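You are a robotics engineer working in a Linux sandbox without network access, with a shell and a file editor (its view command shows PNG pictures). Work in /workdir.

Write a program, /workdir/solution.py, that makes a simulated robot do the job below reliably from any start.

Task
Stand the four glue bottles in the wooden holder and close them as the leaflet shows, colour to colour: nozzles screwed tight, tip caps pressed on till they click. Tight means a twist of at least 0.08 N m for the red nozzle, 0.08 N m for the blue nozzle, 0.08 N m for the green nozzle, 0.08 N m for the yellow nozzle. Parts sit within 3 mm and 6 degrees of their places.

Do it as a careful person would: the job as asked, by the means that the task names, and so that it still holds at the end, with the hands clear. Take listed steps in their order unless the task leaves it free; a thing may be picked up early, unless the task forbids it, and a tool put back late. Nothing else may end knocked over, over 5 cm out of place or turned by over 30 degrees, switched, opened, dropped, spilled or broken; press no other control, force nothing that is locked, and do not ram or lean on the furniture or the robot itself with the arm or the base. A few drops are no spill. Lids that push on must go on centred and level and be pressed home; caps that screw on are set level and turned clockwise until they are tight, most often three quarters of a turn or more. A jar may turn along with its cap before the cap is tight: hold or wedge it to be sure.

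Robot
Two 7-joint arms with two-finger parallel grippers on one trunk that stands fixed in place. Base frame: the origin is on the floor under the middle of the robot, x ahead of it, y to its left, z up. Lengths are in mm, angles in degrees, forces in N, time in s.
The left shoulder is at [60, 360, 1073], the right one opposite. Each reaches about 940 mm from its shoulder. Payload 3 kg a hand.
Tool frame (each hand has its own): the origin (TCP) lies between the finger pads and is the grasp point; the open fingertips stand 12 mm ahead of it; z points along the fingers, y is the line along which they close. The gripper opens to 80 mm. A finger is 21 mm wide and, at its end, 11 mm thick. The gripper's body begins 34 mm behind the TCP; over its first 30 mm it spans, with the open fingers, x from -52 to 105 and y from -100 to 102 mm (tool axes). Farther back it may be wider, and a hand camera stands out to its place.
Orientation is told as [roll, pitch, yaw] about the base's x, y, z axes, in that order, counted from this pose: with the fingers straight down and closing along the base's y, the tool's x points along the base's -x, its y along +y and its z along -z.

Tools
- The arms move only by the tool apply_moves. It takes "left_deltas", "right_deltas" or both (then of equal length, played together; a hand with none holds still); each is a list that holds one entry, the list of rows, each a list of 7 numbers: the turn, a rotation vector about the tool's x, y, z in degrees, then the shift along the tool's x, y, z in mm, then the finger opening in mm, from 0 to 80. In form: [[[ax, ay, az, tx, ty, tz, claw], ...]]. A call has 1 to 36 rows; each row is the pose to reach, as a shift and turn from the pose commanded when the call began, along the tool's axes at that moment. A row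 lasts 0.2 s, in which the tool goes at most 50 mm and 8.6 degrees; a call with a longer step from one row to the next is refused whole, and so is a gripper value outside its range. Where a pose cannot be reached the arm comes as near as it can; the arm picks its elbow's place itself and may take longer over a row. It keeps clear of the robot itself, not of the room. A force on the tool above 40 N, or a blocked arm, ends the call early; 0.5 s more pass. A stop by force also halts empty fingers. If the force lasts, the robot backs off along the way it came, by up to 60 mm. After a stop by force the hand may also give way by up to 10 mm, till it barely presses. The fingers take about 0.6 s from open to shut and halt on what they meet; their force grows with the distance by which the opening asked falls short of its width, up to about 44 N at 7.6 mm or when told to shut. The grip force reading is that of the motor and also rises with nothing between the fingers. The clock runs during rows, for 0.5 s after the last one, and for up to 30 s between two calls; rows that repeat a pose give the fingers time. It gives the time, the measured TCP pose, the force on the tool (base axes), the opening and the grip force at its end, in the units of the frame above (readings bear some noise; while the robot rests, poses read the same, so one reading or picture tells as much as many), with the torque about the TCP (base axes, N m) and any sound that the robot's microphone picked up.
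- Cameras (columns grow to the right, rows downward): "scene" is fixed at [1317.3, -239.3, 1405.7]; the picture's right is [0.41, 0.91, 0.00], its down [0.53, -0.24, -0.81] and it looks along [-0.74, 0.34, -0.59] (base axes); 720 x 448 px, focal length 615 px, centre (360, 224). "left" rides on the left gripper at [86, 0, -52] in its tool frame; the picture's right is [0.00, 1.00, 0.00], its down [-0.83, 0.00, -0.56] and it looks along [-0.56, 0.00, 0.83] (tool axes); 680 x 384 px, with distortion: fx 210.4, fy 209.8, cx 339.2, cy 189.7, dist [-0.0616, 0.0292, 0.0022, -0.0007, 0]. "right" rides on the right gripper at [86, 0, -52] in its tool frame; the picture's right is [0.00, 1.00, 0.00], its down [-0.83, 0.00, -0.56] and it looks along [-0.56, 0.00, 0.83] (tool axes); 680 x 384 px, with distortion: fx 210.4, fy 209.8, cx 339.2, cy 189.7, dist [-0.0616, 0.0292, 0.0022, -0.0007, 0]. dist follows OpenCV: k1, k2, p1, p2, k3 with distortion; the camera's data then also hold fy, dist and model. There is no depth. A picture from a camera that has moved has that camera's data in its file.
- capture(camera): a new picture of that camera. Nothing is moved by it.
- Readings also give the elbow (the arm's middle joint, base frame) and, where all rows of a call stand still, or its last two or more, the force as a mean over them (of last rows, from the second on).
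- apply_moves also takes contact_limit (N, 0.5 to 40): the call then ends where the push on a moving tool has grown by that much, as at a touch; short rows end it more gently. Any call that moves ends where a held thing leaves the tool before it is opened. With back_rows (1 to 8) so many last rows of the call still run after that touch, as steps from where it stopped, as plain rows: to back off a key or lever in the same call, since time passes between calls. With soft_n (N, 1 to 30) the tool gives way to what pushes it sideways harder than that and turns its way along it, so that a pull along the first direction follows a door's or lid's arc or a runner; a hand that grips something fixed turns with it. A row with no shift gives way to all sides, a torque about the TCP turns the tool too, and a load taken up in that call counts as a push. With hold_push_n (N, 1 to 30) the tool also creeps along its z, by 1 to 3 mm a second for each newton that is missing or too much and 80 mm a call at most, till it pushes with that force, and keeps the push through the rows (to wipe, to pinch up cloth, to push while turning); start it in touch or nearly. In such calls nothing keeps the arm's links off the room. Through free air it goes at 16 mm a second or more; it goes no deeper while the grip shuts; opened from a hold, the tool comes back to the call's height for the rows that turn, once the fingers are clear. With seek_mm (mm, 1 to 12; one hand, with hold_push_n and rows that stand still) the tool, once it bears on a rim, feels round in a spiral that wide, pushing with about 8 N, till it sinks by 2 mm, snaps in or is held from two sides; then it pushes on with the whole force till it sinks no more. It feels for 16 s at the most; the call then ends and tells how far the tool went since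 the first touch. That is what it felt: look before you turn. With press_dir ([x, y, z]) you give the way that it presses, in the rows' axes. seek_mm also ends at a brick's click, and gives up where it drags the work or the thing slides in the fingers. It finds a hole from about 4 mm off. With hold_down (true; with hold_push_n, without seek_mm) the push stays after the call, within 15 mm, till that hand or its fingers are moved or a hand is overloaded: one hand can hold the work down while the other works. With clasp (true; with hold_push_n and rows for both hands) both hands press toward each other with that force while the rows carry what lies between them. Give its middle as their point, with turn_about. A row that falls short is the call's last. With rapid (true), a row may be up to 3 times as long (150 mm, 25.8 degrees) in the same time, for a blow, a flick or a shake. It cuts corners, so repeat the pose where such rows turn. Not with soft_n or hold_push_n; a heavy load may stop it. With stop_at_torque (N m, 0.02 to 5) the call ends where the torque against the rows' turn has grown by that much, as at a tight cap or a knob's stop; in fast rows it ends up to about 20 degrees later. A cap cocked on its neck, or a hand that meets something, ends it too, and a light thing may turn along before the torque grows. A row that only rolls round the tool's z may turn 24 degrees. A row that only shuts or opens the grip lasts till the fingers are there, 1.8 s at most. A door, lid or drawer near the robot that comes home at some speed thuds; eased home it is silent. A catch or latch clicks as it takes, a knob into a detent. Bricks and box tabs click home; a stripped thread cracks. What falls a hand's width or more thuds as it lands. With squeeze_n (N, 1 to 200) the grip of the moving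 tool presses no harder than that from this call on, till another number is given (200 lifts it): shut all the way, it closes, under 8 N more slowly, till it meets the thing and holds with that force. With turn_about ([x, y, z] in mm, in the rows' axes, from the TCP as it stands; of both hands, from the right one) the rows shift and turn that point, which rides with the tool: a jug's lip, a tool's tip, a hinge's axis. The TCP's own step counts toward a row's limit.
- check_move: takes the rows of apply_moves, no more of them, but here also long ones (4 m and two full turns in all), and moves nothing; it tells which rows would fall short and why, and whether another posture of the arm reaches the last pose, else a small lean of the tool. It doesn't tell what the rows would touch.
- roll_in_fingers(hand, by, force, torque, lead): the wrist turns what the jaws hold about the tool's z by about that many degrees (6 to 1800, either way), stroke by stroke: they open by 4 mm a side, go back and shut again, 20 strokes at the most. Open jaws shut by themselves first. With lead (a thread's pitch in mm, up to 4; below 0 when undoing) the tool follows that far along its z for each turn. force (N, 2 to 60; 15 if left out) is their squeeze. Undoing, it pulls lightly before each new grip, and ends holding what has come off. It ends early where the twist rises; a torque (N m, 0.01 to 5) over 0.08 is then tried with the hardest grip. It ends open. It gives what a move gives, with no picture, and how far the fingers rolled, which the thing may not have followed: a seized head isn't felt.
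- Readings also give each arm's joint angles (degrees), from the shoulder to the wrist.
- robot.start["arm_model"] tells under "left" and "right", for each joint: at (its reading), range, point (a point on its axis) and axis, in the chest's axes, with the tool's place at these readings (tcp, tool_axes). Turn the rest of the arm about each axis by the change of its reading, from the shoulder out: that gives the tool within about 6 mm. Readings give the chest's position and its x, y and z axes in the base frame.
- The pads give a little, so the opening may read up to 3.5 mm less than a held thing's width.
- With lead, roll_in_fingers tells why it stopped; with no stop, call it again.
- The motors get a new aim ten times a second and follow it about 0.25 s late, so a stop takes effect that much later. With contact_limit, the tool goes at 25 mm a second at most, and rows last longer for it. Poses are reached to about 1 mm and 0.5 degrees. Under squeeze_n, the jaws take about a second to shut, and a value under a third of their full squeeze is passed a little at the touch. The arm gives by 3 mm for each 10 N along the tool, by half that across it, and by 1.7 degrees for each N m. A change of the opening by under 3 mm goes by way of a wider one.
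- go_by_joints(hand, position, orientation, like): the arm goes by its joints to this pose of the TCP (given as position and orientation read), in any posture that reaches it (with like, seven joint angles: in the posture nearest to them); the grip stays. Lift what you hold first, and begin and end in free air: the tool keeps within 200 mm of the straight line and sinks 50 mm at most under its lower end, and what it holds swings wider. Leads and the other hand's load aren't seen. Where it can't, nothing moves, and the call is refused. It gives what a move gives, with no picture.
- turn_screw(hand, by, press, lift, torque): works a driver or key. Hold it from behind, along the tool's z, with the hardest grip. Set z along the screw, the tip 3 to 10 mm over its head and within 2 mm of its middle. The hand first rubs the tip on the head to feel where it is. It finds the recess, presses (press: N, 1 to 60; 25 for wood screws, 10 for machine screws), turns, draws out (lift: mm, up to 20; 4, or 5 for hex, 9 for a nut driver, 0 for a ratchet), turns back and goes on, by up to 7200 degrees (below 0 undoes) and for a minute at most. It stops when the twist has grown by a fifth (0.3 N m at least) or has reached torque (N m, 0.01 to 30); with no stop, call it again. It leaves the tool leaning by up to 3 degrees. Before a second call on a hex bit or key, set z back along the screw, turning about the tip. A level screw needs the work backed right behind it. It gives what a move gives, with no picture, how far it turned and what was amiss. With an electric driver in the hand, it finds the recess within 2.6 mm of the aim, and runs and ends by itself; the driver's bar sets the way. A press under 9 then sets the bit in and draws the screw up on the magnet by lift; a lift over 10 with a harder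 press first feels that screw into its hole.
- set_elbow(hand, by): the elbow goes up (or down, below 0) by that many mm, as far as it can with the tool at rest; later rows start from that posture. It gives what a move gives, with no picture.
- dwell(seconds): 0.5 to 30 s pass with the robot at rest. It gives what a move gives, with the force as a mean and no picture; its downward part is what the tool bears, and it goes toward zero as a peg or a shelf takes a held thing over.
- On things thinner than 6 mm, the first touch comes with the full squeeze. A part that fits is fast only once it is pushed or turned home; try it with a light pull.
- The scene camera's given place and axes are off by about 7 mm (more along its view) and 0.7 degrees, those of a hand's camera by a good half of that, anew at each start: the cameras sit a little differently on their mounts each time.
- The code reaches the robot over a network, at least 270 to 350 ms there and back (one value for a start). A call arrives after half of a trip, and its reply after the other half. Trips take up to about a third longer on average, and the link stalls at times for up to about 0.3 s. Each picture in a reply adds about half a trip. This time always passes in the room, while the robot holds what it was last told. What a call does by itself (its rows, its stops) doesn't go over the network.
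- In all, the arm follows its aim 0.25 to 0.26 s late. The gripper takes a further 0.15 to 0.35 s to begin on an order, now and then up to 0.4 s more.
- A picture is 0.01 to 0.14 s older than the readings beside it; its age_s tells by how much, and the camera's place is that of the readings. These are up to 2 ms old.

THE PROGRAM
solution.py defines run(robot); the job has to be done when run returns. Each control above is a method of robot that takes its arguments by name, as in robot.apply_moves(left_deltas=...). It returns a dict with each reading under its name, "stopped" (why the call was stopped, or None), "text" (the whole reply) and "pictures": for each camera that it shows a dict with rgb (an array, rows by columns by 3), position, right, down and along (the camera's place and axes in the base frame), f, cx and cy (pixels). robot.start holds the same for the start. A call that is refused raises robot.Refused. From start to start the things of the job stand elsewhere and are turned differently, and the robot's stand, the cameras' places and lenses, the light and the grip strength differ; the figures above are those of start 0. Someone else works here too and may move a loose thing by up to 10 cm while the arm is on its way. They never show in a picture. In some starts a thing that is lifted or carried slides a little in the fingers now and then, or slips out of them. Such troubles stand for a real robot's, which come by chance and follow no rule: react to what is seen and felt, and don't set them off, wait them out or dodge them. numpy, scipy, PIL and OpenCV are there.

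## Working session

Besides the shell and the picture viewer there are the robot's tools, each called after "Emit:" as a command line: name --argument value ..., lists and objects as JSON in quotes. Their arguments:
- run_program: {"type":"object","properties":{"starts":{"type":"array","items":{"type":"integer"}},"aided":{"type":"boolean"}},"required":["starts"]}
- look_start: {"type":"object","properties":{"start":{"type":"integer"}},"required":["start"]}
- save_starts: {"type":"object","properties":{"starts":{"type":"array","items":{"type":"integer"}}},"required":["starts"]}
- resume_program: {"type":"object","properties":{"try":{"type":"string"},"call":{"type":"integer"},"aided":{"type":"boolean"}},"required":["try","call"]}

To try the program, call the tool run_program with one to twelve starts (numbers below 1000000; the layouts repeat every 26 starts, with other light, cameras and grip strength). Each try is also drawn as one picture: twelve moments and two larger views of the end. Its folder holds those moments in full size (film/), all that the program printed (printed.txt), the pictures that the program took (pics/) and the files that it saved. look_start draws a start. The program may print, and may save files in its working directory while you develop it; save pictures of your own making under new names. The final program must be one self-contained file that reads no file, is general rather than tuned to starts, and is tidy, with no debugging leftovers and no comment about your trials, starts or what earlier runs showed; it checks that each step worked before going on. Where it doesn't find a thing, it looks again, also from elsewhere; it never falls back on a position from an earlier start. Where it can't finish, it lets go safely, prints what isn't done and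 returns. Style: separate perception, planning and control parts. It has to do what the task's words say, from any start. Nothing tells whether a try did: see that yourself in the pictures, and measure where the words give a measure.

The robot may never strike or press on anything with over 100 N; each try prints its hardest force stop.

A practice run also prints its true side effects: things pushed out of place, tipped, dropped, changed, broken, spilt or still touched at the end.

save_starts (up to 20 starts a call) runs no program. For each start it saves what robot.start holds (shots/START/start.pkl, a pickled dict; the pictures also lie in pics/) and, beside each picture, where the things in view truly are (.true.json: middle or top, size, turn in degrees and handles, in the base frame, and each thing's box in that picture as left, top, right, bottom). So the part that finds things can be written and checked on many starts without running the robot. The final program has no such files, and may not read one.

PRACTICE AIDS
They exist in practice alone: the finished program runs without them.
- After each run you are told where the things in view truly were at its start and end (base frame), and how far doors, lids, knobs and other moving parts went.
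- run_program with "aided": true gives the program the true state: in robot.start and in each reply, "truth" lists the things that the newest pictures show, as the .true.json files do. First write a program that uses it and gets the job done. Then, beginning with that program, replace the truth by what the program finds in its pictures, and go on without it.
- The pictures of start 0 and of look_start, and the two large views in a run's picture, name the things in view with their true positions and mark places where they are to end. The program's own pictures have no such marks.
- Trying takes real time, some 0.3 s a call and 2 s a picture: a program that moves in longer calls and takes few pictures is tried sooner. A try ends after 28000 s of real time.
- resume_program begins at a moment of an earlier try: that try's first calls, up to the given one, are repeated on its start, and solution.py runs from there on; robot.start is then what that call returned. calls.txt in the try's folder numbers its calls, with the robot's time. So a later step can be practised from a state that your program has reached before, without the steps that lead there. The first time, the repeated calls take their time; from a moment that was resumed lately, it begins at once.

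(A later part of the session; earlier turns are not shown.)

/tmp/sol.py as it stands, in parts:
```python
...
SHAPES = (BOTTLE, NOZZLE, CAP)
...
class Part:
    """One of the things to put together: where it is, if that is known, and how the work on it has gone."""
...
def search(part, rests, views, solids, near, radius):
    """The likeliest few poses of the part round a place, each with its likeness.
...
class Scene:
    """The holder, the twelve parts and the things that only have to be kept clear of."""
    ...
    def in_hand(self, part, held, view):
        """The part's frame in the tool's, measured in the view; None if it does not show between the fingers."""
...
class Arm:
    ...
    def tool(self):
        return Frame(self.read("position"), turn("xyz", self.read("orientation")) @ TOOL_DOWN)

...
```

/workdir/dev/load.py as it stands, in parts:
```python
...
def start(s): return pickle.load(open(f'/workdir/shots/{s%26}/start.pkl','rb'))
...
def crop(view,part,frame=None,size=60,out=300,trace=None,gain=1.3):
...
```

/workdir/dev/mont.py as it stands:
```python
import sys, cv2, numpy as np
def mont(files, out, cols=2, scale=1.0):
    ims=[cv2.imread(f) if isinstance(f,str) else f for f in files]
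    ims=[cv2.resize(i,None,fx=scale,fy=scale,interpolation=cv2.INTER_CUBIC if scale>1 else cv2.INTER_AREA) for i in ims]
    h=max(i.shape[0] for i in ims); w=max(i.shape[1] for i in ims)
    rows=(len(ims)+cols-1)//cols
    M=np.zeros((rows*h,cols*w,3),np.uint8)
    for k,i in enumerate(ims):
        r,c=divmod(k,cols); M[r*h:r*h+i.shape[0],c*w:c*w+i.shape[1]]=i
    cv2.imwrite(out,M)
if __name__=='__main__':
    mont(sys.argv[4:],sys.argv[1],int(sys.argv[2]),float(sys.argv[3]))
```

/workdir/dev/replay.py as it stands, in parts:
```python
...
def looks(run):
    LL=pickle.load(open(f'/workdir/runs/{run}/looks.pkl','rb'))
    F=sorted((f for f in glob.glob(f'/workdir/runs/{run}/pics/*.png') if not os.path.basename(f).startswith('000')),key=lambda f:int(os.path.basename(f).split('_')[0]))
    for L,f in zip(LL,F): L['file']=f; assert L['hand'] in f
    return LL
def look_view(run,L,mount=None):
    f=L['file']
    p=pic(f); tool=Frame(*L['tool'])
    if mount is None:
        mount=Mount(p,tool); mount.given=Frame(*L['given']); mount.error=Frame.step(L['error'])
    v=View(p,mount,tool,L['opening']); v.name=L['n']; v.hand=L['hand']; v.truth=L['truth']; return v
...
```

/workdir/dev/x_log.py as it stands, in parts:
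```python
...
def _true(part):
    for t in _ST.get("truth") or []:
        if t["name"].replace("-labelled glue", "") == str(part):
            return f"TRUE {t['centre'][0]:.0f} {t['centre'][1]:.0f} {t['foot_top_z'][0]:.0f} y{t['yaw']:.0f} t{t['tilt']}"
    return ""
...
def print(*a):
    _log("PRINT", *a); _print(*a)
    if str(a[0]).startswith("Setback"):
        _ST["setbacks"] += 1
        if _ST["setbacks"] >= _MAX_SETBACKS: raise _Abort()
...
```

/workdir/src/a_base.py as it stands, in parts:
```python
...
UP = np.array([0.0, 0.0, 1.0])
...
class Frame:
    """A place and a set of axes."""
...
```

```bash
cd /workdir && grep -n "red nozzle\|carrying\|!!" runs/023_start4/log.txt | cut -c1-250 | head -70
```

```text
21:#26    refit red nozzle F[863.1  52.8 739.4]y-21l0.0 4.0 0.0 0.0 -> fit F[862.7  52.1 739.4]y-21l0.0 a0.71 n565 TRUE 863 51 740 y39 t0 
22:#26    find red nozzle [724.5 -74.  739.4] 480.0 -> True TRUE 863 51 740 y39 t0 [1.2s]
37:#26    carrying -> M 5.1 left GH[862.7  52.1 756.9]y175t35.0w29 seat None  [22.8s]
38:#26    carrying -> M 0.2 right GH[ 641.9 -188.4  755.9]y180t0.0w29 seat None  
39:#26    carrying -> M 0.3 right GH[ 786.4 -296.2  755.9]y150t0.0w29 seat None  
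40:#26    carrying -> M 0.0 right GH[ 697.  -269.9  755.9]y180t0.0w29 seat None  
41:#26    carrying -> M 3.5 right GH[774.5   3.3 755.4]y220t2.5w16 seat None  [12.4s]
42:#26    carrying -> M 0.4 right GH[ 497.9 -128.3  755.4]y195t-7.5w16 seat None  
43:#26    carrying -> M 1.2 left GH[801.9  62.4 755.4]y0t-7.5w16 seat None  [1.5s]
44:#26    carrying -> M 1.4 right GH[ 841.  -224.9  755.4]y135t7.5w16 seat None  [1.1s]
45:#26    carrying -> M 4.6 left GH[862.7  52.1 756.6]y175t25.0w29 seat None  [15.7s]
47:#26    carrying -> M 0.6 left GH[711.3  97.6 825.4]y-31t0.0w30 seat F[656.5  -6.3 747.4]y45l0.0  
63:#43    carrying -> M 4.7 left GH[862.7  52.1 756.9]y175t35.0w29 seat None  [22.7s]
65:#43    carrying -> M 7.4 right GH[ 908.  -121.   817.4]y164t40.0w57 seat F[747.1 -96.6 747.4]y45l0.0  [2.1s]
81:#61    carrying -> M 5.1 left GH[862.7  52.1 756.9]y175t35.0w29 seat None  [21.5s]
83:#61    carrying -> M 2.5 right GH[ 560.1 -117.   825.4]y-220t0.0w30 seat F[701.8 -51.4 747.4]y45l0.0  
99:#78    carrying -> M 5.1 left GH[862.7  52.1 756.9]y175t35.0w29 seat None  [20.1s]
101:#78    carrying -> M 0.7 right GH[495.6 -11.6 825.4]y43t0.0w30 seat F[ 792.5 -141.8  747.4]y45l0.0  
117:#97 > assemble red nozzle t=290.9
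118:#97    carrying -> M 6.0 left GH[862.7  52.1 756.9]y175t35.0w29 seat F[656.9  -6.5 849.4]y45l0.0  [25.1s]
120:#102    refit red nozzle F[862.7  52.1 739.4]y-21l0.0 4.0 -> fit F[862.7  52.1 739.4]y-21l0.0 a0.00 n59 TRUE 947 5 740 y41 t0 
121:#102    refit red nozzle F[947.3   3.6 739.4]y9l0.0 4.0 0.0 0.0 -> fit F[946.8   4.3 739.4]y9l0.0 a0.91 n76 TRUE 947 5 740 y41 t0 
122:#102    find red nozzle [862.7  52.1 739.4] 130.0 -> True TRUE 947 5 740 y41 t0 
123:#102    carrying -> M inf None None seat F[656.9  -6.5 849.4]y45l0.0  [18.0s]
124:#102    carrying -> M inf None None seat F[495.6 -11.6 739.4]y-45l0.0  [17.3s]
125:#102 PRINT Setback: there is no way to grasp the red nozzle.
127:#104    carrying -> M inf None None seat None  [17.3s]
129:#104    carrying -> M 0.9 right GH[ 786.4 -296.2  755.9]y-30t0.0w29 seat F[747.2 -96.2 849.4]y45l0.0  [1.3s]
157:#136    carrying -> M 0.3 right GH[ 641.9 -188.4  755.9]y75t0.0w29 seat F[702.4 -50.9 849.4]y46l0.0  
185:#163    carrying -> M 0.3 right GH[ 697.  -269.9  755.9]y105t0.0w29 seat F[ 793.  -141.9  849.4]y45l0.0  
212:#189 > assemble red nozzle t=712.6
213:#189    carrying -> M inf None None seat F[656.9  -6.5 849.4]y45l0.0  [19.1s]
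214:#189    carrying -> M inf None None seat F[495.6 -11.6 739.4]y-45l0.0  [19.9s]
215:#189 PRINT Setback: there is no way to grasp the red nozzle.
217:#191 > assemble red nozzle t=746.6
218:#191    carrying -> M inf None None seat F[656.9  -6.5 849.4]y45l0.0  [19.9s]
219:#191    carrying -> M inf None None seat F[495.6 -11.6 739.4]y-45l0.0  [19.5s]
220:#191 PRINT Setback: there is no way to grasp the red nozzle.
222:#193 > assemble red nozzle t=780.1
223:#193    carrying -> M inf None None seat F[656.9  -6.5 849.4]y45l0.0  [17.0s]
224:#193    carrying -> M inf None None seat F[495.6 -11.6 739.4]y-45l0.0  [13.5s]
225:#193 PRINT Setback: there is no way to grasp the red nozzle.
227:#195 > assemble red nozzle t=813.5
228:#195    carrying -> M inf None None seat F[656.9  -6.5 849.4]y45l0.0  [16.0s]
229:#195    carrying -> M inf None None seat F[495.6 -11.6 739.4]y-45l0.0  [17.6s]
230:#195 PRINT Setback: there is no way to grasp the red nozzle.
232:#197 > assemble red nozzle t=846.9
233:#197    carrying -> M inf None None seat F[656.9  -6.5 849.4]y45l0.0  [15.8s]
234:#197    carrying -> M inf None None seat F[495.6 -11.6 739.4]y-45l0.0  [15.7s]
235:#197 PRINT Setback: there is no way to grasp the red nozzle.
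```

```bash
cd /workdir && cat dev/load.py dev/replay.py dev/p13.py; python3 - <<'E'
import pickle,numpy as np
s=pickle.load(open('/workdir/shots/4/start.pkl','rb'))
m=s['arm_model']['left']
print(np.array(m['range'])); print(np.array(m['point'])); print(m['tcp'], m['at'])
E
ls runs/023_start4 runs/023_start4/pics | head -20; du -sh runs; df -h /workdir | tail -1
```

```text
import sys,glob,json,pickle,types,os,time,re
import numpy as np, cv2
sys.path.insert(0,'/workdir/dev')
from mont import mont
np.set_printoptions(precision=2,suppress=True,linewidth=200)
os.system('cat /workdir/src/*.py > /tmp/sol.py')
sys.path.insert(0,'/tmp')
from sol import *
import sol
HAND_CAMERA = Frame(np.array([86.4, 0.0, -52.2]), turn("y", -34.2) @ turn("z", 90.0))
def pic(path):
    j=json.load(open(path[:-4]+'.json')); j['rgb']=cv2.imread(path)[...,::-1].copy(); return j
def pic_tool(p):
    axes=np.array([p["right"],p["down"],p["along"]],float).T
    return Frame(np.array(p['position'],float),Rotation.from_matrix(axes).as_matrix())@HAND_CAMERA.inverse
def truth(s):
    T={}
    for c in ['scene','left','right']:
        for t in json.load(open(f'/workdir/shots/{s%26}/pics/000_{c}.true.json'))['things']: T[t['name']]=t
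    return T
def start(s): return pickle.load(open(f'/workdir/shots/{s%26}/start.pkl','rb'))
def start_views(s):
    d=start(s)['pictures']
    return [View(d[c],Mount(d[c],pic_tool(d[c])),pic_tool(d[c]),80) for c in HANDS]
def run_views(d,mounts=None,opening=80):
    V=[]; mounts=mounts or {}
    D=[np.array(m.split(),float) for m in re.findall(r'cam \[([^\]]*)\]',open(f'/workdir/runs/{d}/printed.txt').read())]
    for f in sorted(glob.glob(f'/workdir/runs/{d}/pics/*.png')):
        c=f[:-4].split('_')[-1]
        if c=='scene': continue
        p=pic(f); tool=pic_tool(p)
        if c not in mounts: mounts[c]=Mount(p,tool)
        name=os.path.basename(f)[:-4]
        if D and not name.startswith('000'): tool=tool@Frame.step(-D.pop(0))
        v=View(p,mounts[c],tool,opening); v.name=name; v.hand=c; V.append(v)
    return V,mounts
def calibrated(d):
    V,M=run_views(d)
    fn=f'/tmp/cal_{d}.pkl'
    if os.path.exists(fn):
        hp,hy,order,E=pickle.load(open(fn,'rb'))
        for c in E: M[c].error=Frame.step(E[c])
        return V,M,Holder(Frame.upright(*hp,hy),order)
    holder=calibrate(V)
    pickle.dump((holder.frame.p,holder.frame.yaw,holder.order,{c:M[c].error.change for c in M}),open(fn,'wb'))
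    return V,M,holder
def parts_of(T):
    P=[]
    for n,t in T.items():
        for k,S in (('labelled',BOTTLE),('nozzle',NOZZLE),('tip cap',CAP)):
            if k in n: P.append(Part(S,n.replace('-',' ').split()[0],Frame.upright(*t['centre'][:2],t['foot_top_z'][0],t['yaw'])))
    return P
def crop(view,part,frame=None,size=60,out=300,trace=None,gain=1.3):
    frame=frame or part.frame
    uv=view.project(frame(part.shape.seams)); c=(uv.min(0)+uv.max(0))/2; size=max(np.ptp(uv,axis=0).max()*1.25,20)
    s=out/size; A=np.array([[s,0,out/2-s*c[0]],[0,s,out/2-s*c[1]]])
    im=cv2.warpAffine(np.clip(view.rgb[...,::-1]*gain,0,255).astype(np.uint8),A,(out,out),flags=cv2.INTER_CUBIC)
    e=part.edges(frame.inverse(view.camera.p))
    for p in view.project(frame(e.points))*s+A[:,2]: cv2.circle(im,tuple(int(x*8) for x in p),8,(255,0,255),-1,cv2.LINE_AA,3)
    if trace is not None:
        for p in trace.found*s+A[:,2]: cv2.circle(im,tuple(int(x*8) for x in p),6,(255,255,0),-1,cv2.LINE_AA,3)
    return im
from load import *
def looks(run):
    LL=pickle.load(open(f'/workdir/runs/{run}/looks.pkl','rb'))
    F=sorted((f for f in glob.glob(f'/workdir/runs/{run}/pics/*.png') if not os.path.basename(f).startswith('000')),key=lambda f:int(os.path.basename(f).split('_')[0]))
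    for L,f in zip(LL,F): L['file']=f; assert L['hand'] in f
    return LL
def look_view(run,L,mount=None):
    f=L['file']
    p=pic(f); tool=Frame(*L['tool'])
    if mount is None:
        mount=Mount(p,tool); mount.given=Frame(*L['given']); mount.error=Frame.step(L['error'])
    v=View(p,mount,tool,L['opening']); v.name=L['n']; v.hand=L['hand']; v.truth=L['truth']; return v
def survey_views(run):
    LL=[L for L in looks(run) if L['holder'] is None]; M={}; V=[]
    for L in LL:
        v=look_view(run,L,M.get(L['hand'])); M[L['hand']]=v.mount; V.append(v)
    first=[]
    for c in HANDS:
        p=pic(f'/workdir/runs/{run}/pics/000_{c}.png'); first.append(View(p,M[c],Frame(np.array(p['position'],float),Rotation.from_matrix(np.array([p['right'],p['down'],p['along']]).T).as_matrix())@M[c].given.inverse,80))
    return first+V
def scene_at(run,L):
    S=Scene.__new__(Scene); hp,hy,order=L['holder']; S.holder=H=Holder(Frame.upright(*hp,hy),order); S.table=H.table
    S.parts={(sh,c):Part(sh,c) for sh in SHAPES for c in order}
    for p in S.parts.values():
        if str(p) in L['parts']: a,R,p.placed=L['parts'][str(p)]; p.frame=Frame(a,R); p.done=p.placed
    S.boards=[Solid.around(H.frame([(u,250+z*.6+w,z) for u in (-330,700) for z in (0,400) for w in (0,6)])).down_to(740)]
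    S.heaps=[Solid.box((240,-170,0),(300,210,18)).at(H.frame)]
    S.standing_room=[a for a,R,pl in [l for l in looks(run) if l['parts']][0]['parts'].values()]
    return S
from load import *
class FakeRobot:
    def __init__(s,n): s.start=start(n)
def fake_scene(s):
    h=max(filter(None,map(spot_holder,start_views(s))),key=lambda f:f[1].agreement)[0]
    H=Holder(Frame.upright(*h.frame.p[:2]+(2,2),740,round(h.frame.yaw/45)*45),h.order)
    S=Scene.__new__(Scene); S.holder=H; S.table=740.; T=truth(s)
    S.parts={(p.shape,p.colour):p for p in parts_of(T)}
    for sh in SHAPES:
        for c in H.order: S.parts.setdefault((sh,c),Part(sh,c))
    S.boards=[Solid.around(H.frame([(u,250+z*.6+w,z) for u in (-330,700) for z in (0,400) for w in (0,6)])).down_to(740)]
    S.heaps=[Solid.box((240,-170,0),(300,210,18)).at(H.frame)]
    S.standing_room=[p.frame.p for p in S.parts.values() if p.frame]
    return S
class FakeWorker:
    def __init__(w,s): w.scene=fake_scene(s); w.arms=[Arm(FakeRobot(s),h) for h in HANDS]; w.o=[]
    def tag(w,pl,r):
        c,a,g=r; j=a.chain.solve(g.pose); gap=min(pl.room.clearance(g.pose.frame(hand_points(g.opening))),pl.room.clearance(a.chain.wrist_balls(j),WRIST_RADIUS)); e=a.chain.spare(j)
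        return f"{a.hand[0]}{'W' if g.width>50 else ''}{g.pose.tilt or ''}"+(f'g{gap:.0f}' if gap<7 else '')+(f'e{e:.0f}' if e<12 else '')
    def recover(w): pass
    def seek(w,p): w.o.append(f'SEEK[{p}]'); raise Trouble('x')
    def move_aside(w,p):
        pl=Planner(w.scene,p); m=pl.next_move(w.arms,True)
        if m is None: w.o.append('NOASIDE'); return
        tag=w.tag(pl,(m.cost,m.arm,m.grasp))
        p.frame=pl.placing(m.arm.chain,m.grasp.pose.frame.inverse@p.frame,m.grasp.opening,m.seats,m.grasp.pose.yaw)[1]
        w.o.append(f'ASIDE[{p} {tag} {w.scene.holder.frame.inverse(p.frame.p)[:2].round()}]')
    def assemble(w,p):
        S=w.scene
        if p.frame:
            pl=Planner(S,p); m=pl.carrying(w.arms,[S.seat(p,SET)])
            if not m.arm and p.setbacks<1: w.o.append(f'LATER[{p}]'); raise Trouble('x')
            w.o.append(w.tag(pl,(m.cost,m.arm,m.grasp)) if m.arm else f'NONE[{p}]')
        p.frame=S.seat(p,HOME); p.placed=p.done=True
        if p.shape is NOZZLE and not Planner(S,p).from_above(w.arms,p.frame((0,0,14.5)),44): w.o.append('NOSCREW')
def one(s):
    w=FakeWorker(s); t=time.time(); sol.print=lambda *a:None; work_through(w,Agenda(w.scene,w.arms))
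    return ' '.join([str(s),*w.o,'%.0fs'%(time.time()-t)])
if __name__=='__main__':
    from multiprocessing import Pool
    with Pool(2) as P:
        for r in P.imap(one,list(map(int,sys.argv[1:]))): print(r,flush=True)
[[-164.  164.]
 [ -99.   99.]
 [-164.  164.]
 [   6.  174.]
 [-164.  164.]
 [ -33.  179.]
 [-209.  119.]]
[[ 60.  360.    0. ]
 [ 60.  360.    0. ]
 [  4.7 374.1 310.8]
 [ 80.9 346.1 325.6]
 [421.7 225.2 172.4]
 [421.7 225.2 172.4]
 [504.7 196.2  65.3]]
[504.6, 196.2, -34.7] [14.26, -10.4, 5.81, 135.45, 1.29, 54.95, 19.17]
runs/023_start4:
calls.txt
film
film.png
log.txt
looks.pkl
pics
printed.txt
solution.py

runs/023_start4/pics:
000_left.json
000_left.png
000_right.json
000_right.png
000_scene.json
000_scene.png
004_left.json
004_left.png
006_left.json
902M	runs
/dev/vda        252G  2.4G   79G   3% /
```

View /workdir/runs/023_start4/film.png

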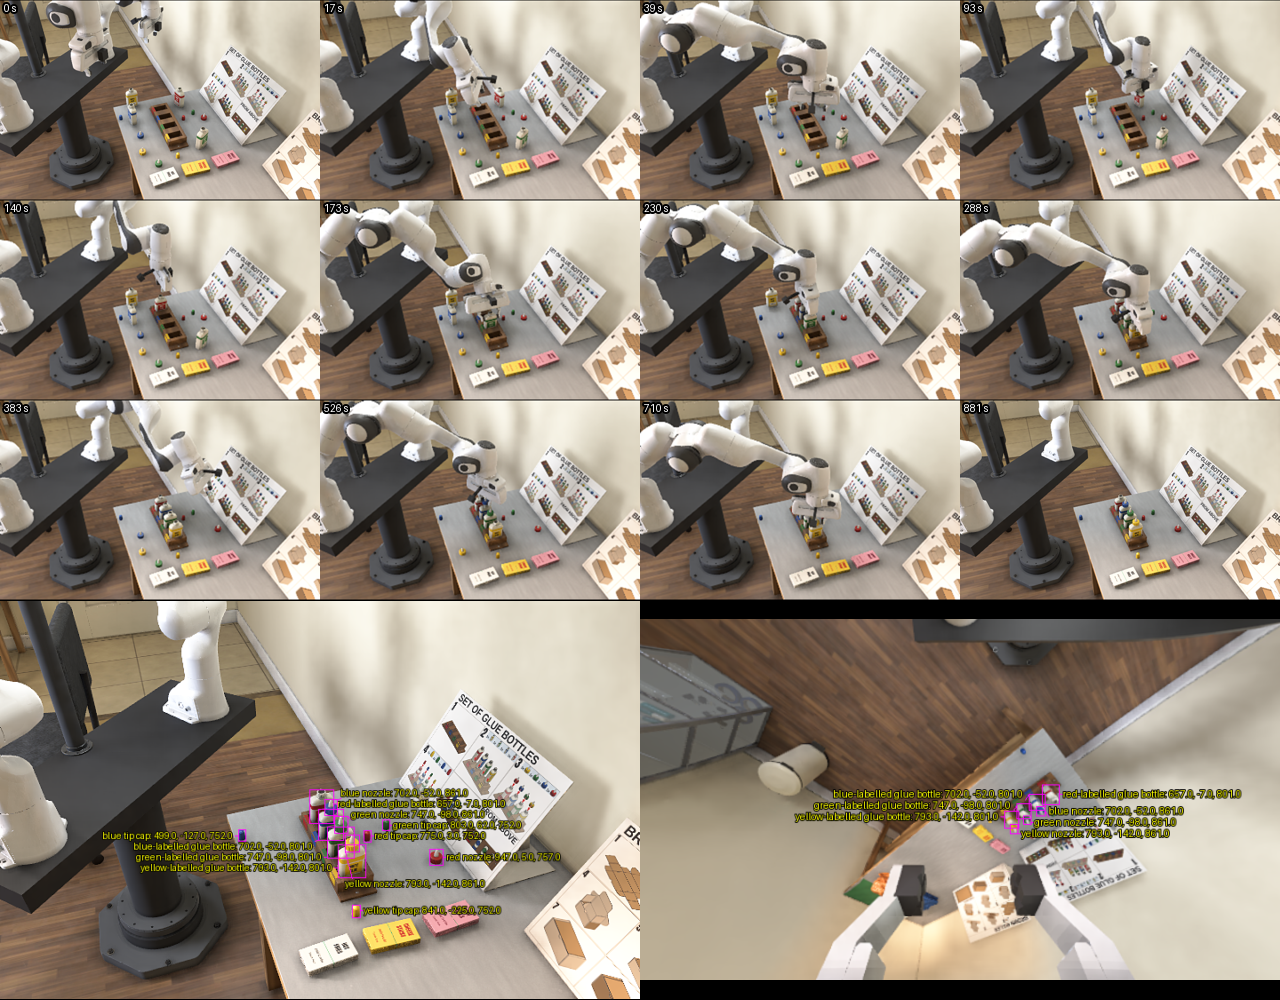

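```bash
cd /workdir && for s in 0 1 4 8 15 16 19 21 24 25; do echo "== $s"; grep "!!" runs/023_start$s/log.txt | grep -v snap | cut -c1-200 | head -5; python3 - <<E
import re,numpy as np
for l in open('runs/023_start$s/log.txt'):
    m=re.search(r'in_hand (.*?) F\[(.*?)\]y(\S+)l(\S+) -> F\[(.*?)\]y(\S+)l(\S+) world F\[(.*?)\]y(\S+)l(\S+) TRUE (\S+) (\S+) (\S+)',l)
    if m:
        a,b,w=[np.array(m.group(k).split(),float) for k in (2,5,8)]; t=np.array(m.groups()[10:],float)
        if np.abs(a-b).max()>1.6 or abs(float(m.group(4))-float(m.group(7)))>3 or np.abs(w-t).max()>1.5: print(l.strip()[:200])
    elif 'in_hand' in l: print(l.strip()[:200])
E
grep -c "measure_seat" runs/023_start$s/log.txt; done
```

```text
== 0
12
== 1
#38    in_hand red bottle F[ 0.2  0.  86. ]y-0l179.9 -> F[ 0.7 -0.4 84.7]y-0l179.7 world F[584.7  64.9 794.8]y46l0.5 TRUE 585 64 793 y-135 t1
#93    in_hand yellow bottle F[ 0.2 -0.2 86.4]y180l179.9 -> F[ 0.5 -0.1 91.5]y-180l179.7 world F[722.1 -71.1 788.8]y45l0.4 TRUE 722 -71 788 y-135 t0
#198    in_hand yellow nozzle F[ 4.5 -0.  16. ]y81l165.1 -> F[ 3.4 -0.  15.4]y81l165.1 world F[721.9 -72.3 871. ]y25l0.0 TRUE 721 -70 870 y115 t0
#227    in_hand red tip cap F[-0.2  0.  14.9]y-170l179.9 -> F[-1.  0. 15.]y-170l179.9 world F[587.2  62.3 894.5]y-24l0.2 TRUE 585 63 894 y158 t0
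#250    in_hand blue tip cap F[-0.4  0.  14.7]y-146l179.8 -> F[-2.1  0.1 13.6]y-146l168.6 world F[632.1  19.6 894.2]y12l11.1 TRUE 631 18 893 y122 t0
#252    in_hand blue tip cap F[-2.1  0.1 13.6]y-146l168.6 -> F[-2.1  0.1 13.8]y-146l168.0 world F[631.2  18.9 893.1]y13l0.3 TRUE 632 19 890 y122 t12
#281    in_hand green tip cap F[ 0.2  0.  16.4]y-158l179.8 -> F[-3.  -0.  17.9]y-158l176.9 world F[678.4 -25.8 892.6]y21l2.9 TRUE 676 -28 894 y167 t0
#301    in_hand yellow tip cap F[-0.3  0.  16.1]y-155l180.0 -> F[-0.6 -0.1 15.9]y-155l180.0 world F[723.1 -71.6 894.7]y-10l0.1 TRUE 721 -72 894 y-65 t0
12
== 4
7
== 8
#235    in_hand red tip cap F[ 1.  -0.1 16.2]y103l179.8 -> F[-6.3  0.1 22. ]y103l178.0 world F[522.9 154.4 887.2]y18l2.2 TRUE 519 161 895 y-165 t0 [4.2s]
#237    in_hand red tip cap F[-6.3  0.1 22. ]y103l178.0 -> F[ 0.9  0.1 15.3]y103l177.5 world F[515.8 167.8 899.5]y18l0.6 TRUE 515 168 900 y-165 t2
12
== 15
#294    in_hand yellow tip cap F[ 0.4 -0.  16.9]y-163l179.9 -> F[-5.9  0.3 16.9]y-163l168.4 world F[616.3 159.4 895.1]y-18l11.7 TRUE 609 159 895 y-132 t1 [4.6s]
#298    in_hand yellow tip cap F[-5.9  0.3 16.9]y-163l168.4 -> F[ 1.5  0.4 15.3]y-163l178.0 world F[604.1 163.9 898.3]y-48l9.5 TRUE 606 162 894 y-162 t12
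12
== 16
#93    !! REFUSED go_by_joints {'hand': 'left', 'position': [760.8506293764741, 59.50074088105751, 984.1847782283231], 'orientation': [0.0, 29.800000000000004, 90.00758635827141], 'like': [17.79945556
#93    !! REFUSED go_by_joints {'hand': 'left', 'position': [800.5668538516195, 92.96306491786254, 966.1886262626831], 'orientation': [-0.6562681344987749, -7.532392388372846, -25.095154595512838], 'l
#59    in_hand blue bottle F[ 0.1 -0.3 85.9]y0l179.8 -> F[ 0.4 -0.1 91. ]y0l179.5 world F[633.7  59.6 789.2]y90l0.5 TRUE 634 60 790 y90 t0
#98    in_hand yellow bottle F[-42.4   0.   74.2]y0l150.2 -> F[-45.3   0.3  77.8]y-0l148.9 world F[760.7  59.9 789.3]y-90l1.2 TRUE 761 59 788 y-90 t1
#145    in_hand blue nozzle F[ 4.4  0.  16.2]y77l165.1 -> F[ 6.3  0.2 13.6]y77l164.2 world F[635.7  63.1 872.4]y-18l1.0 TRUE 635 62 871 y150 t0
#257    in_hand blue tip cap F[ 6.7 -0.1 16.6]y-79l157.5 -> F[ 2.   0.2 19.8]y-78l160.9 world F[631.1  64.9 893.8]y-12l3.5 TRUE 631 59 895 y15 t0
#263    in_hand blue tip cap F[ 2.   0.2 19.8]y-78l160.9 -> F[ 2.   0.3 19.7]y-78l162.7 world F[631.3  60.1 892.1]y-12l1.8 TRUE 632 55 893 y16 t3
#272    in_hand blue tip cap F[ 2.   0.3 19.7]y-78l162.7 -> F[ 2.5  0.4 19.4]y-78l162.7 world F[632.2  59.8 891.9]y-12l0.1 TRUE 633 56 893 y16 t5
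14
== 19
12
== 21
#226    !! apply_moves t 626.6 None stopped in row 5 (right hand): the force on the tool passed its limit at 44 N (the readings are from after the stop); the commanded pose is now the measured one
#229    !! apply_moves t 632.8 None stopped in row 5 (right hand): the force on the tool passed its limit at 40 N (the readings are from after the stop); the commanded pose is now the measured one
9
== 24
#273    in_hand green tip cap F[ 8.5  0.  14.8]y88l149.9 -> F[ 8.7  0.1 13.7]y88l151.9 world F[647.  112.4 894.1]y-4l1.9 TRUE 647 114 893 y-129 t0
#291    in_hand yellow tip cap F[-0.6  0.1 17.1]y64l179.8 -> F[ 1.1  0.2 14.5]y64l175.1 world F[710.9 110.6 896.9]y-3l4.7 TRUE 710 110 894 y-107 t0 [3.8s]
12
== 25
#89    in_hand yellow bottle F[ 0.5 -0.3 86.2]y180l179.8 -> F[ 0.9  0.1 84.6]y180l179.7 world F[710.7  60.2 796.2]y90l0.5 TRUE 711 61 795 y-90 t0
#108    in_hand red nozzle F[-1.7 -0.  16.5]y-16l172.4 -> F[ 0.7 -0.3 14.7]y-16l171.7 world F[520.   60.7 872.5]y47l0.7 TRUE 520 61 871 y116 t0
#164    in_hand green nozzle F[ 6.6  0.  15.6]y-123l157.7 -> F[ 5.7  0.  15.2]y-123l159.3 world F[646.9  60.8 870.8]y35l1.7 TRUE 647 59 870 y51 t0
#169    in_hand green nozzle F[ 5.7  0.  15.2]y-123l159.3 -> F[ 5.1  0.  15.9]y-123l158.8 world F[645.9  61.8 868. ]y35l0.6 TRUE 646 59 868 y51 t2
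#178    in_hand green nozzle F[ 5.1  0.  15.9]y-123l158.8 -> F[ 5.3  0.  15.7]y-123l158.8 world F[646.1  59.9 870.1]y35l0.2 TRUE 646 58 869 y51 t1
#187    in_hand green nozzle F[ 5.3  0.  15.7]y-123l158.8 -> F[ 5.3 -0.  15.8]y-123l158.3 world F[647.8  60.4 869.6]y34l0.4 TRUE 648 58 869 y51 t1
#196    in_hand green nozzle F[ 5.3 -0.  15.8]y-123l158.3 -> F[ 5.4 -0.  15.6]y-123l159.0 world F[646.3  59.5 869.8]y35l0.8 TRUE 646 57 869 y52 t1
#251    in_hand red tip cap F[ 4.1  0.1 16.1]y69l164.9 -> F[ 4.6 -0.5 14.1]y69l166.5 world F[518.7  60.1 896.5]y-8l1.7 TRUE 519 60 895 y-28 t0
#273    in_hand blue tip cap F[ 0.3 -0.  16.6]y55l179.8 -> F[ 0.7 -0.3 15. ]y55l179.9 world F[582.1  59.2 895.5]y5l0.3 TRUE 583 60 895 y64 t0
16
```

```bash
cd /workdir/dev && cat mont.py && cat > q1.py <<'E'
from replay import *
import sys
def true_frame(L,name):
    for t in L['truth'] or []:
        if t['name'].replace('-labelled glue','')==name: return t
cases=[('023_start1',250),('023_start1',281),('023_start8',235),('023_start15',294),('023_start16',257),('023_start16',272),('023_start24',291),('023_start25',178)]
ims=[]
for run,n in cases:
    L=[l for l in looks(run) if l['n']==n][0]; v=look_view(run,L)
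    name,p,R=L['load']; sh=[s for s in SHAPES if name.endswith(s.kind)][0]
    part=Part(sh,name.split()[0],v.tool@Frame(p,R))
    print(run,n,true_frame(L,name))
    im=crop(v,part,out=400); ims.append(im)
cv2.imwrite('/tmp/o.png',np.vstack([np.hstack(ims[:4]),np.hstack(ims[4:])]))
E
python3 q1.py
```

```text
import sys, cv2, numpy as np
def mont(files, out, cols=2, scale=1.0):
    ims=[cv2.imread(f) if isinstance(f,str) else f for f in files]
    ims=[cv2.resize(i,None,fx=scale,fy=scale,interpolation=cv2.INTER_CUBIC if scale>1 else cv2.INTER_AREA) for i in ims]
    h=max(i.shape[0] for i in ims); w=max(i.shape[1] for i in ims)
    rows=(len(ims)+cols-1)//cols
    M=np.zeros((rows*h,cols*w,3),np.uint8)
    for k,i in enumerate(ims):
        r,c=divmod(k,cols); M[r*h:r*h+i.shape[0],c*w:c*w+i.shape[1]]=i
    cv2.imwrite(out,M)
if __name__=='__main__':
    mont(sys.argv[4:],sys.argv[1],int(sys.argv[2]),float(sys.argv[3]))
023_start1 250 {'name': 'blue tip cap', 'centre': [631.0, 18.0, 905.0], 'size': [17.0, 17.0, 25.0], 'yaw': 122.0, 'tilt': 0, 'foot_top_z': [893.0, 918.0]}
023_start1 281 {'name': 'green tip cap', 'centre': [676.0, -28.0, 906.0], 'size': [17.0, 17.0, 25.0], 'yaw': 167.0, 'tilt': 0, 'foot_top_z': [894.0, 919.0]}
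023_start8 235 {'name': 'red tip cap', 'centre': [519.0, 161.0, 907.0], 'size': [17.0, 17.0, 25.0], 'yaw': -165.0, 'tilt': 0, 'foot_top_z': [895.0, 920.0]}
023_start15 294 {'name': 'yellow tip cap', 'centre': [609.0, 159.0, 908.0], 'size': [17.0, 17.0, 25.0], 'yaw': -132.0, 'tilt': 1, 'foot_top_z': [895.0, 921.0]}
023_start16 257 {'name': 'blue tip cap', 'centre': [631.0, 59.0, 908.0], 'size': [17.0, 17.0, 25.0], 'yaw': 15.0, 'tilt': 0, 'foot_top_z': [895.0, 920.0]}
023_start16 272 {'name': 'blue tip cap', 'centre': [633.0, 56.0, 907.0], 'size': [17.0, 17.0, 25.0], 'yaw': 16.0, 'tilt': 5, 'foot_top_z': [893.0, 920.0]}
023_start24 291 {'name': 'yellow tip cap', 'centre': [710.0, 110.0, 907.0], 'size': [17.0, 17.0, 25.0], 'yaw': -107.0, 'tilt': 0, 'foot_top_z': [894.0, 919.0]}
023_start25 178 {'name': 'green nozzle', 'centre': [646.0, 58.0, 887.0], 'size': [29.0, 29.0, 34.0], 'yaw': 51.0, 'tilt': 1, 'foot_top_z': [869.0, 904.0]}
```

View /tmp/o.png

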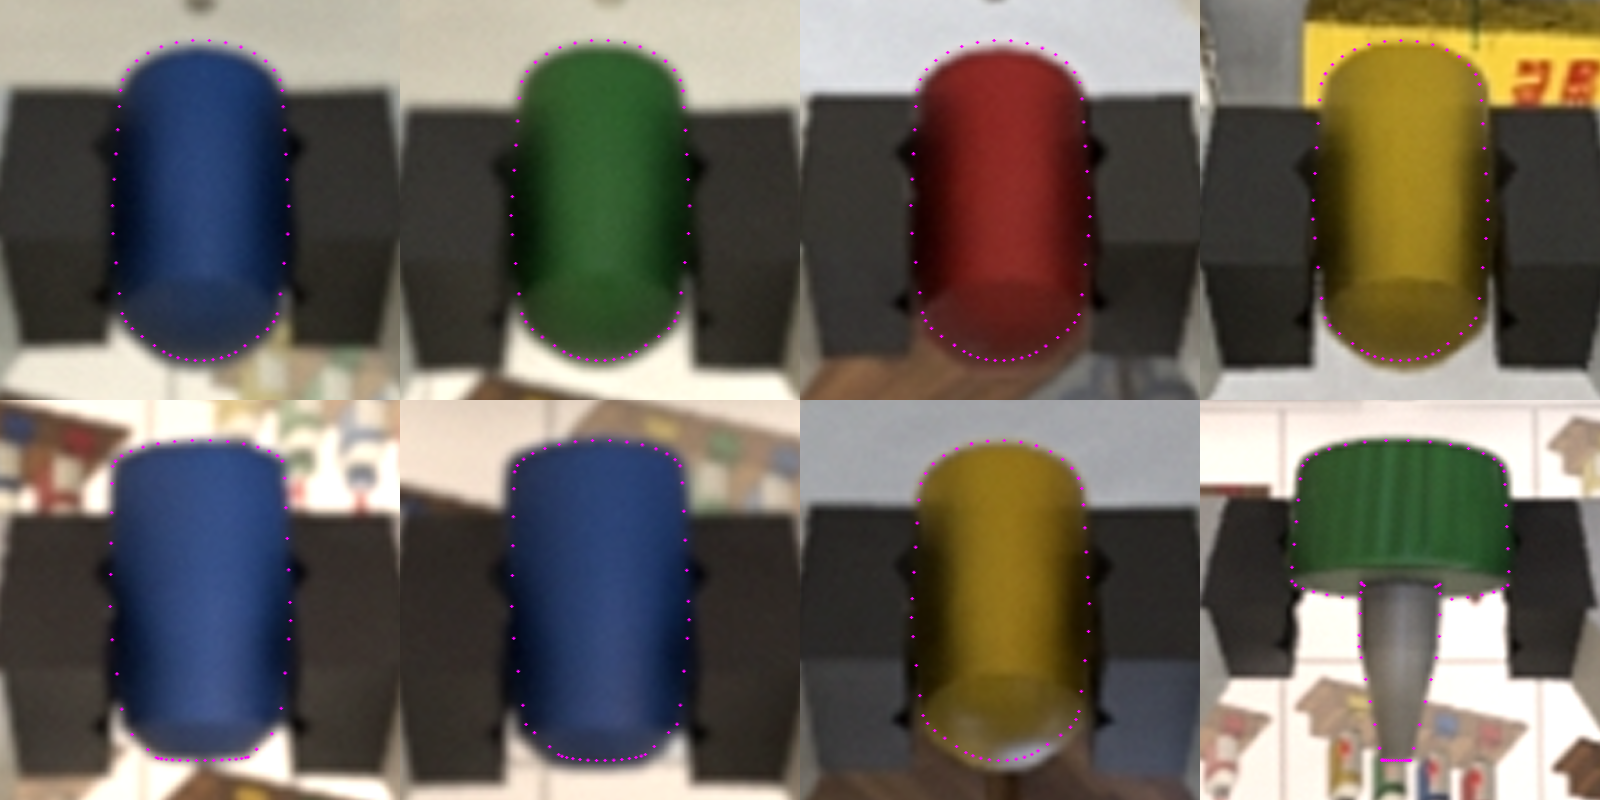

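```bash
cd /workdir/dev && ls ../runs | tr '\n' ' ' && cat > b_hand.py <<'E'
from replay import *
import sys,pickle
def true_of(L,name):
    for t in L['truth'] or []:
        if t['name'].replace('-labelled glue','')==name: return t
def cases(pattern='0[12][3457]_*'):
    for d in sorted(glob.glob('/workdir/runs/'+pattern)):
        run=os.path.basename(d)
        if not os.path.exists(d+'/looks.pkl') or run[:3] in('013','014'): continue
        last=None
        try: LL=looks(run)
        except Exception as e: print(run,e); continue
        for L in LL:
            if L['load'] and L['load'][0]!=last and true_of(L,L['load'][0]):
                name,p,R=L['load']; sh=[s for s in SHAPES if name.endswith(s.kind)][0]
                yield run,L,Part(sh,name.split()[0]),Frame(p,R),true_of(L,name)
            last=L['load'][0] if L['load'] else None
def err(v,part,held,t):
    w=v.tool@held; mid=w((0,0,part.shape.size[2]/2)); e=mid-np.array(t['centre']); e[2]=w.p[2]-t['foot_top_z'][0]
    y=v.tool.R[:,1]; x=np.cross(y,UP)
    return np.array([e@x,e@y,e[2],w.lean-t['tilt']])
if __name__=='__main__':
    S=Scene.__new__(Scene); R={}
    for run,L,part,held,t in cases():
        v=look_view(run,L); h=S.in_hand(part,held,v)
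        a=err(v,part,held,t); b=err(v,part,h,t) if h else np.full(4,np.nan)
        R.setdefault(part.shape.kind,[]).append(np.r_[a,b])
        if not np.abs(b[:3]).max()<1.8 or abs(a[0])>1.5: print(run,L['n'],part,a,b)
    for k,E in R.items():
        E=np.array(E); print(k,len(E),'\n mean',np.nanmean(E,0),'\n std ',np.nanstd(E,0),'\n mad ',1.48*np.nanmedian(np.abs(E-np.nanmedian(E,0)),0))
E
time python3 b_hand.py
```

```text
003_start3 004_start0 005_start0 006_start0 007_start0 008_start0 009_start0 010_start0 011_start0 011_start4 011_start6 012_start0 013_start5 014_start5 015_start1 015_start13 015_start5 015_start8 016_start14 016_start15 016_start16 016_start17 016_start18 016_start19 016_start20 016_start21 016_start22 016_start23 016_start24 016_start5 017_start14 017_start15 017_start16 017_start17 017_start18 017_start19 017_start20 017_start21 017_start24 017_start5 018_start5 019_start5 020_start5 021_start15 022_start26 022_start28 022_start29 022_start30 022_start32 022_start33 022_start35 022_start36 022_start37 022_start38 023_start0 023_start1 023_start15 023_start16 023_start19 023_start21 023_start24 023_start25 023_start4 023_start8 015_start1 293 red tip cap [-0.29 -0.06  1.23  0.1 ] [-0.55 -0.23  2.08  0.5 ]
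015_start1 333 green tip cap [ 0.7  -0.2   1.13  0.14] [ 2.01 -0.33  0.39  3.17]
015_start13 261 blue tip cap [ 1.76  0.02 -1.04  0.14] [ 0.45 -0.07 -0.27  1.21]
015_start5 113 red nozzle [ 2.57  0.52 -1.34  0.14] [ 1.18  0.54 -0.24  1.  ]
015_start5 172 green nozzle [ 1.41  0.1  -1.14  0.09] [ 2.38  0.09 -0.91  0.82]
015_start5 257 blue tip cap [ 1.62  0.36 -0.84  0.2 ] [ 1.43  0.35 -0.74  1.19]
015_start8 236 green tip cap [ 1.82 -0.13 -0.55  0.14] [ 0.8   0.24 -0.28  1.07]
017_start14 58 blue bottle [ 0.18  0.13 -0.52 -0.7 ] [-1.86  0.1   3.17  0.11]
017_start14 277 green tip cap [ 0.48 -0.02  0.18  0.1 ] [ 2.23  0.04 -0.52  1.72]
017_start18 226 yellow nozzle [ 1.92  0.32 -0.08  0.14] [ 0.71 -0.19  0.95  1.22]
017_start21 37 red bottle [-0.42 -0.35  0.04  0.1 ] [-1.91 -0.55  1.41  0.85]
017_start21 69 blue bottle [-0.34  0.41  1.74  0.14] [-1.1   0.28  2.61  0.65]
017_start24 102 blue bottle [0.49 0.07 0.4  0.4 ] [-0.58  0.56  2.12  0.54]
023_start1 198 yellow nozzle [1.53 0.25 0.15 0.1 ] [2.43 0.23 1.03 0.05]
023_start1 227 red tip cap [ 1.5  -0.19  0.55  0.14] [ 2.27 -0.19  0.53  0.17]
023_start1 281 green tip cap [0.   0.02 0.05 0.2 ] [ 2.61 -0.05 -1.38  2.9 ]
023_start1 301 yellow tip cap [1.81 0.02 0.45 0.14] [ 2.11 -0.1   0.69  0.11]
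023_start15 294 yellow tip cap [ 1.04  0.    0.06 -0.9 ] [ 4.8   0.37  0.12 10.66]
023_start16 257 blue tip cap [ 0.37 -0.34 -0.1   0.47] [ 5.19 -0.04 -1.23  3.51]
023_start19 266 green tip cap [1.51 0.32 0.18 0.1 ] [0.66 0.2  0.2  1.56]
023_start24 273 green tip cap [2.26 0.06 0.21 0.13] [1.16 0.17 1.08 1.92]
023_start24 291 yellow tip cap [0.7  0.35 0.31 0.32] [-1.95  0.52  2.91  4.7 ]
023_start25 108 red nozzle [ 2.29  0.57 -0.57  0.2 ] [-0.03  0.25  1.53  0.71]
023_start8 235 red tip cap [ 0.36 -0.03 -1.95  0.32] [ 8.13  0.08 -7.82  2.22]
bottle 85 
 mean [ 0.08 -0.04  0.39  0.09 -0.09 -0.1   0.1   0.27] 
 std  [0.46 0.36 1.78 0.3  0.56 0.49 0.92 0.22] 
 mad  [0.53 0.37 0.73 0.12 0.5  0.48 0.93 0.16]
nozzle 73 
 mean [ 0.59  0.02 -0.3   0.14  0.45 -0.03  0.28  0.68] 
 std  [0.6  0.33 0.65 0.16 0.76 0.36 0.74 0.49] 
 mad  [0.6  0.4  0.59 0.09 0.75 0.39 0.82 0.46]
tip cap 68 
 mean [ 0.59  0.04 -0.24  0.18  0.64  0.06  0.16  1.43] 
 std  [0.68 0.27 0.66 0.17 1.5  0.37 1.24 1.99] 
 mad  [0.83 0.3  0.65 0.1  0.91 0.39 0.64 0.8 ]
real	1m25.593s
user	1m24.366s
sys	0m1.393s
```

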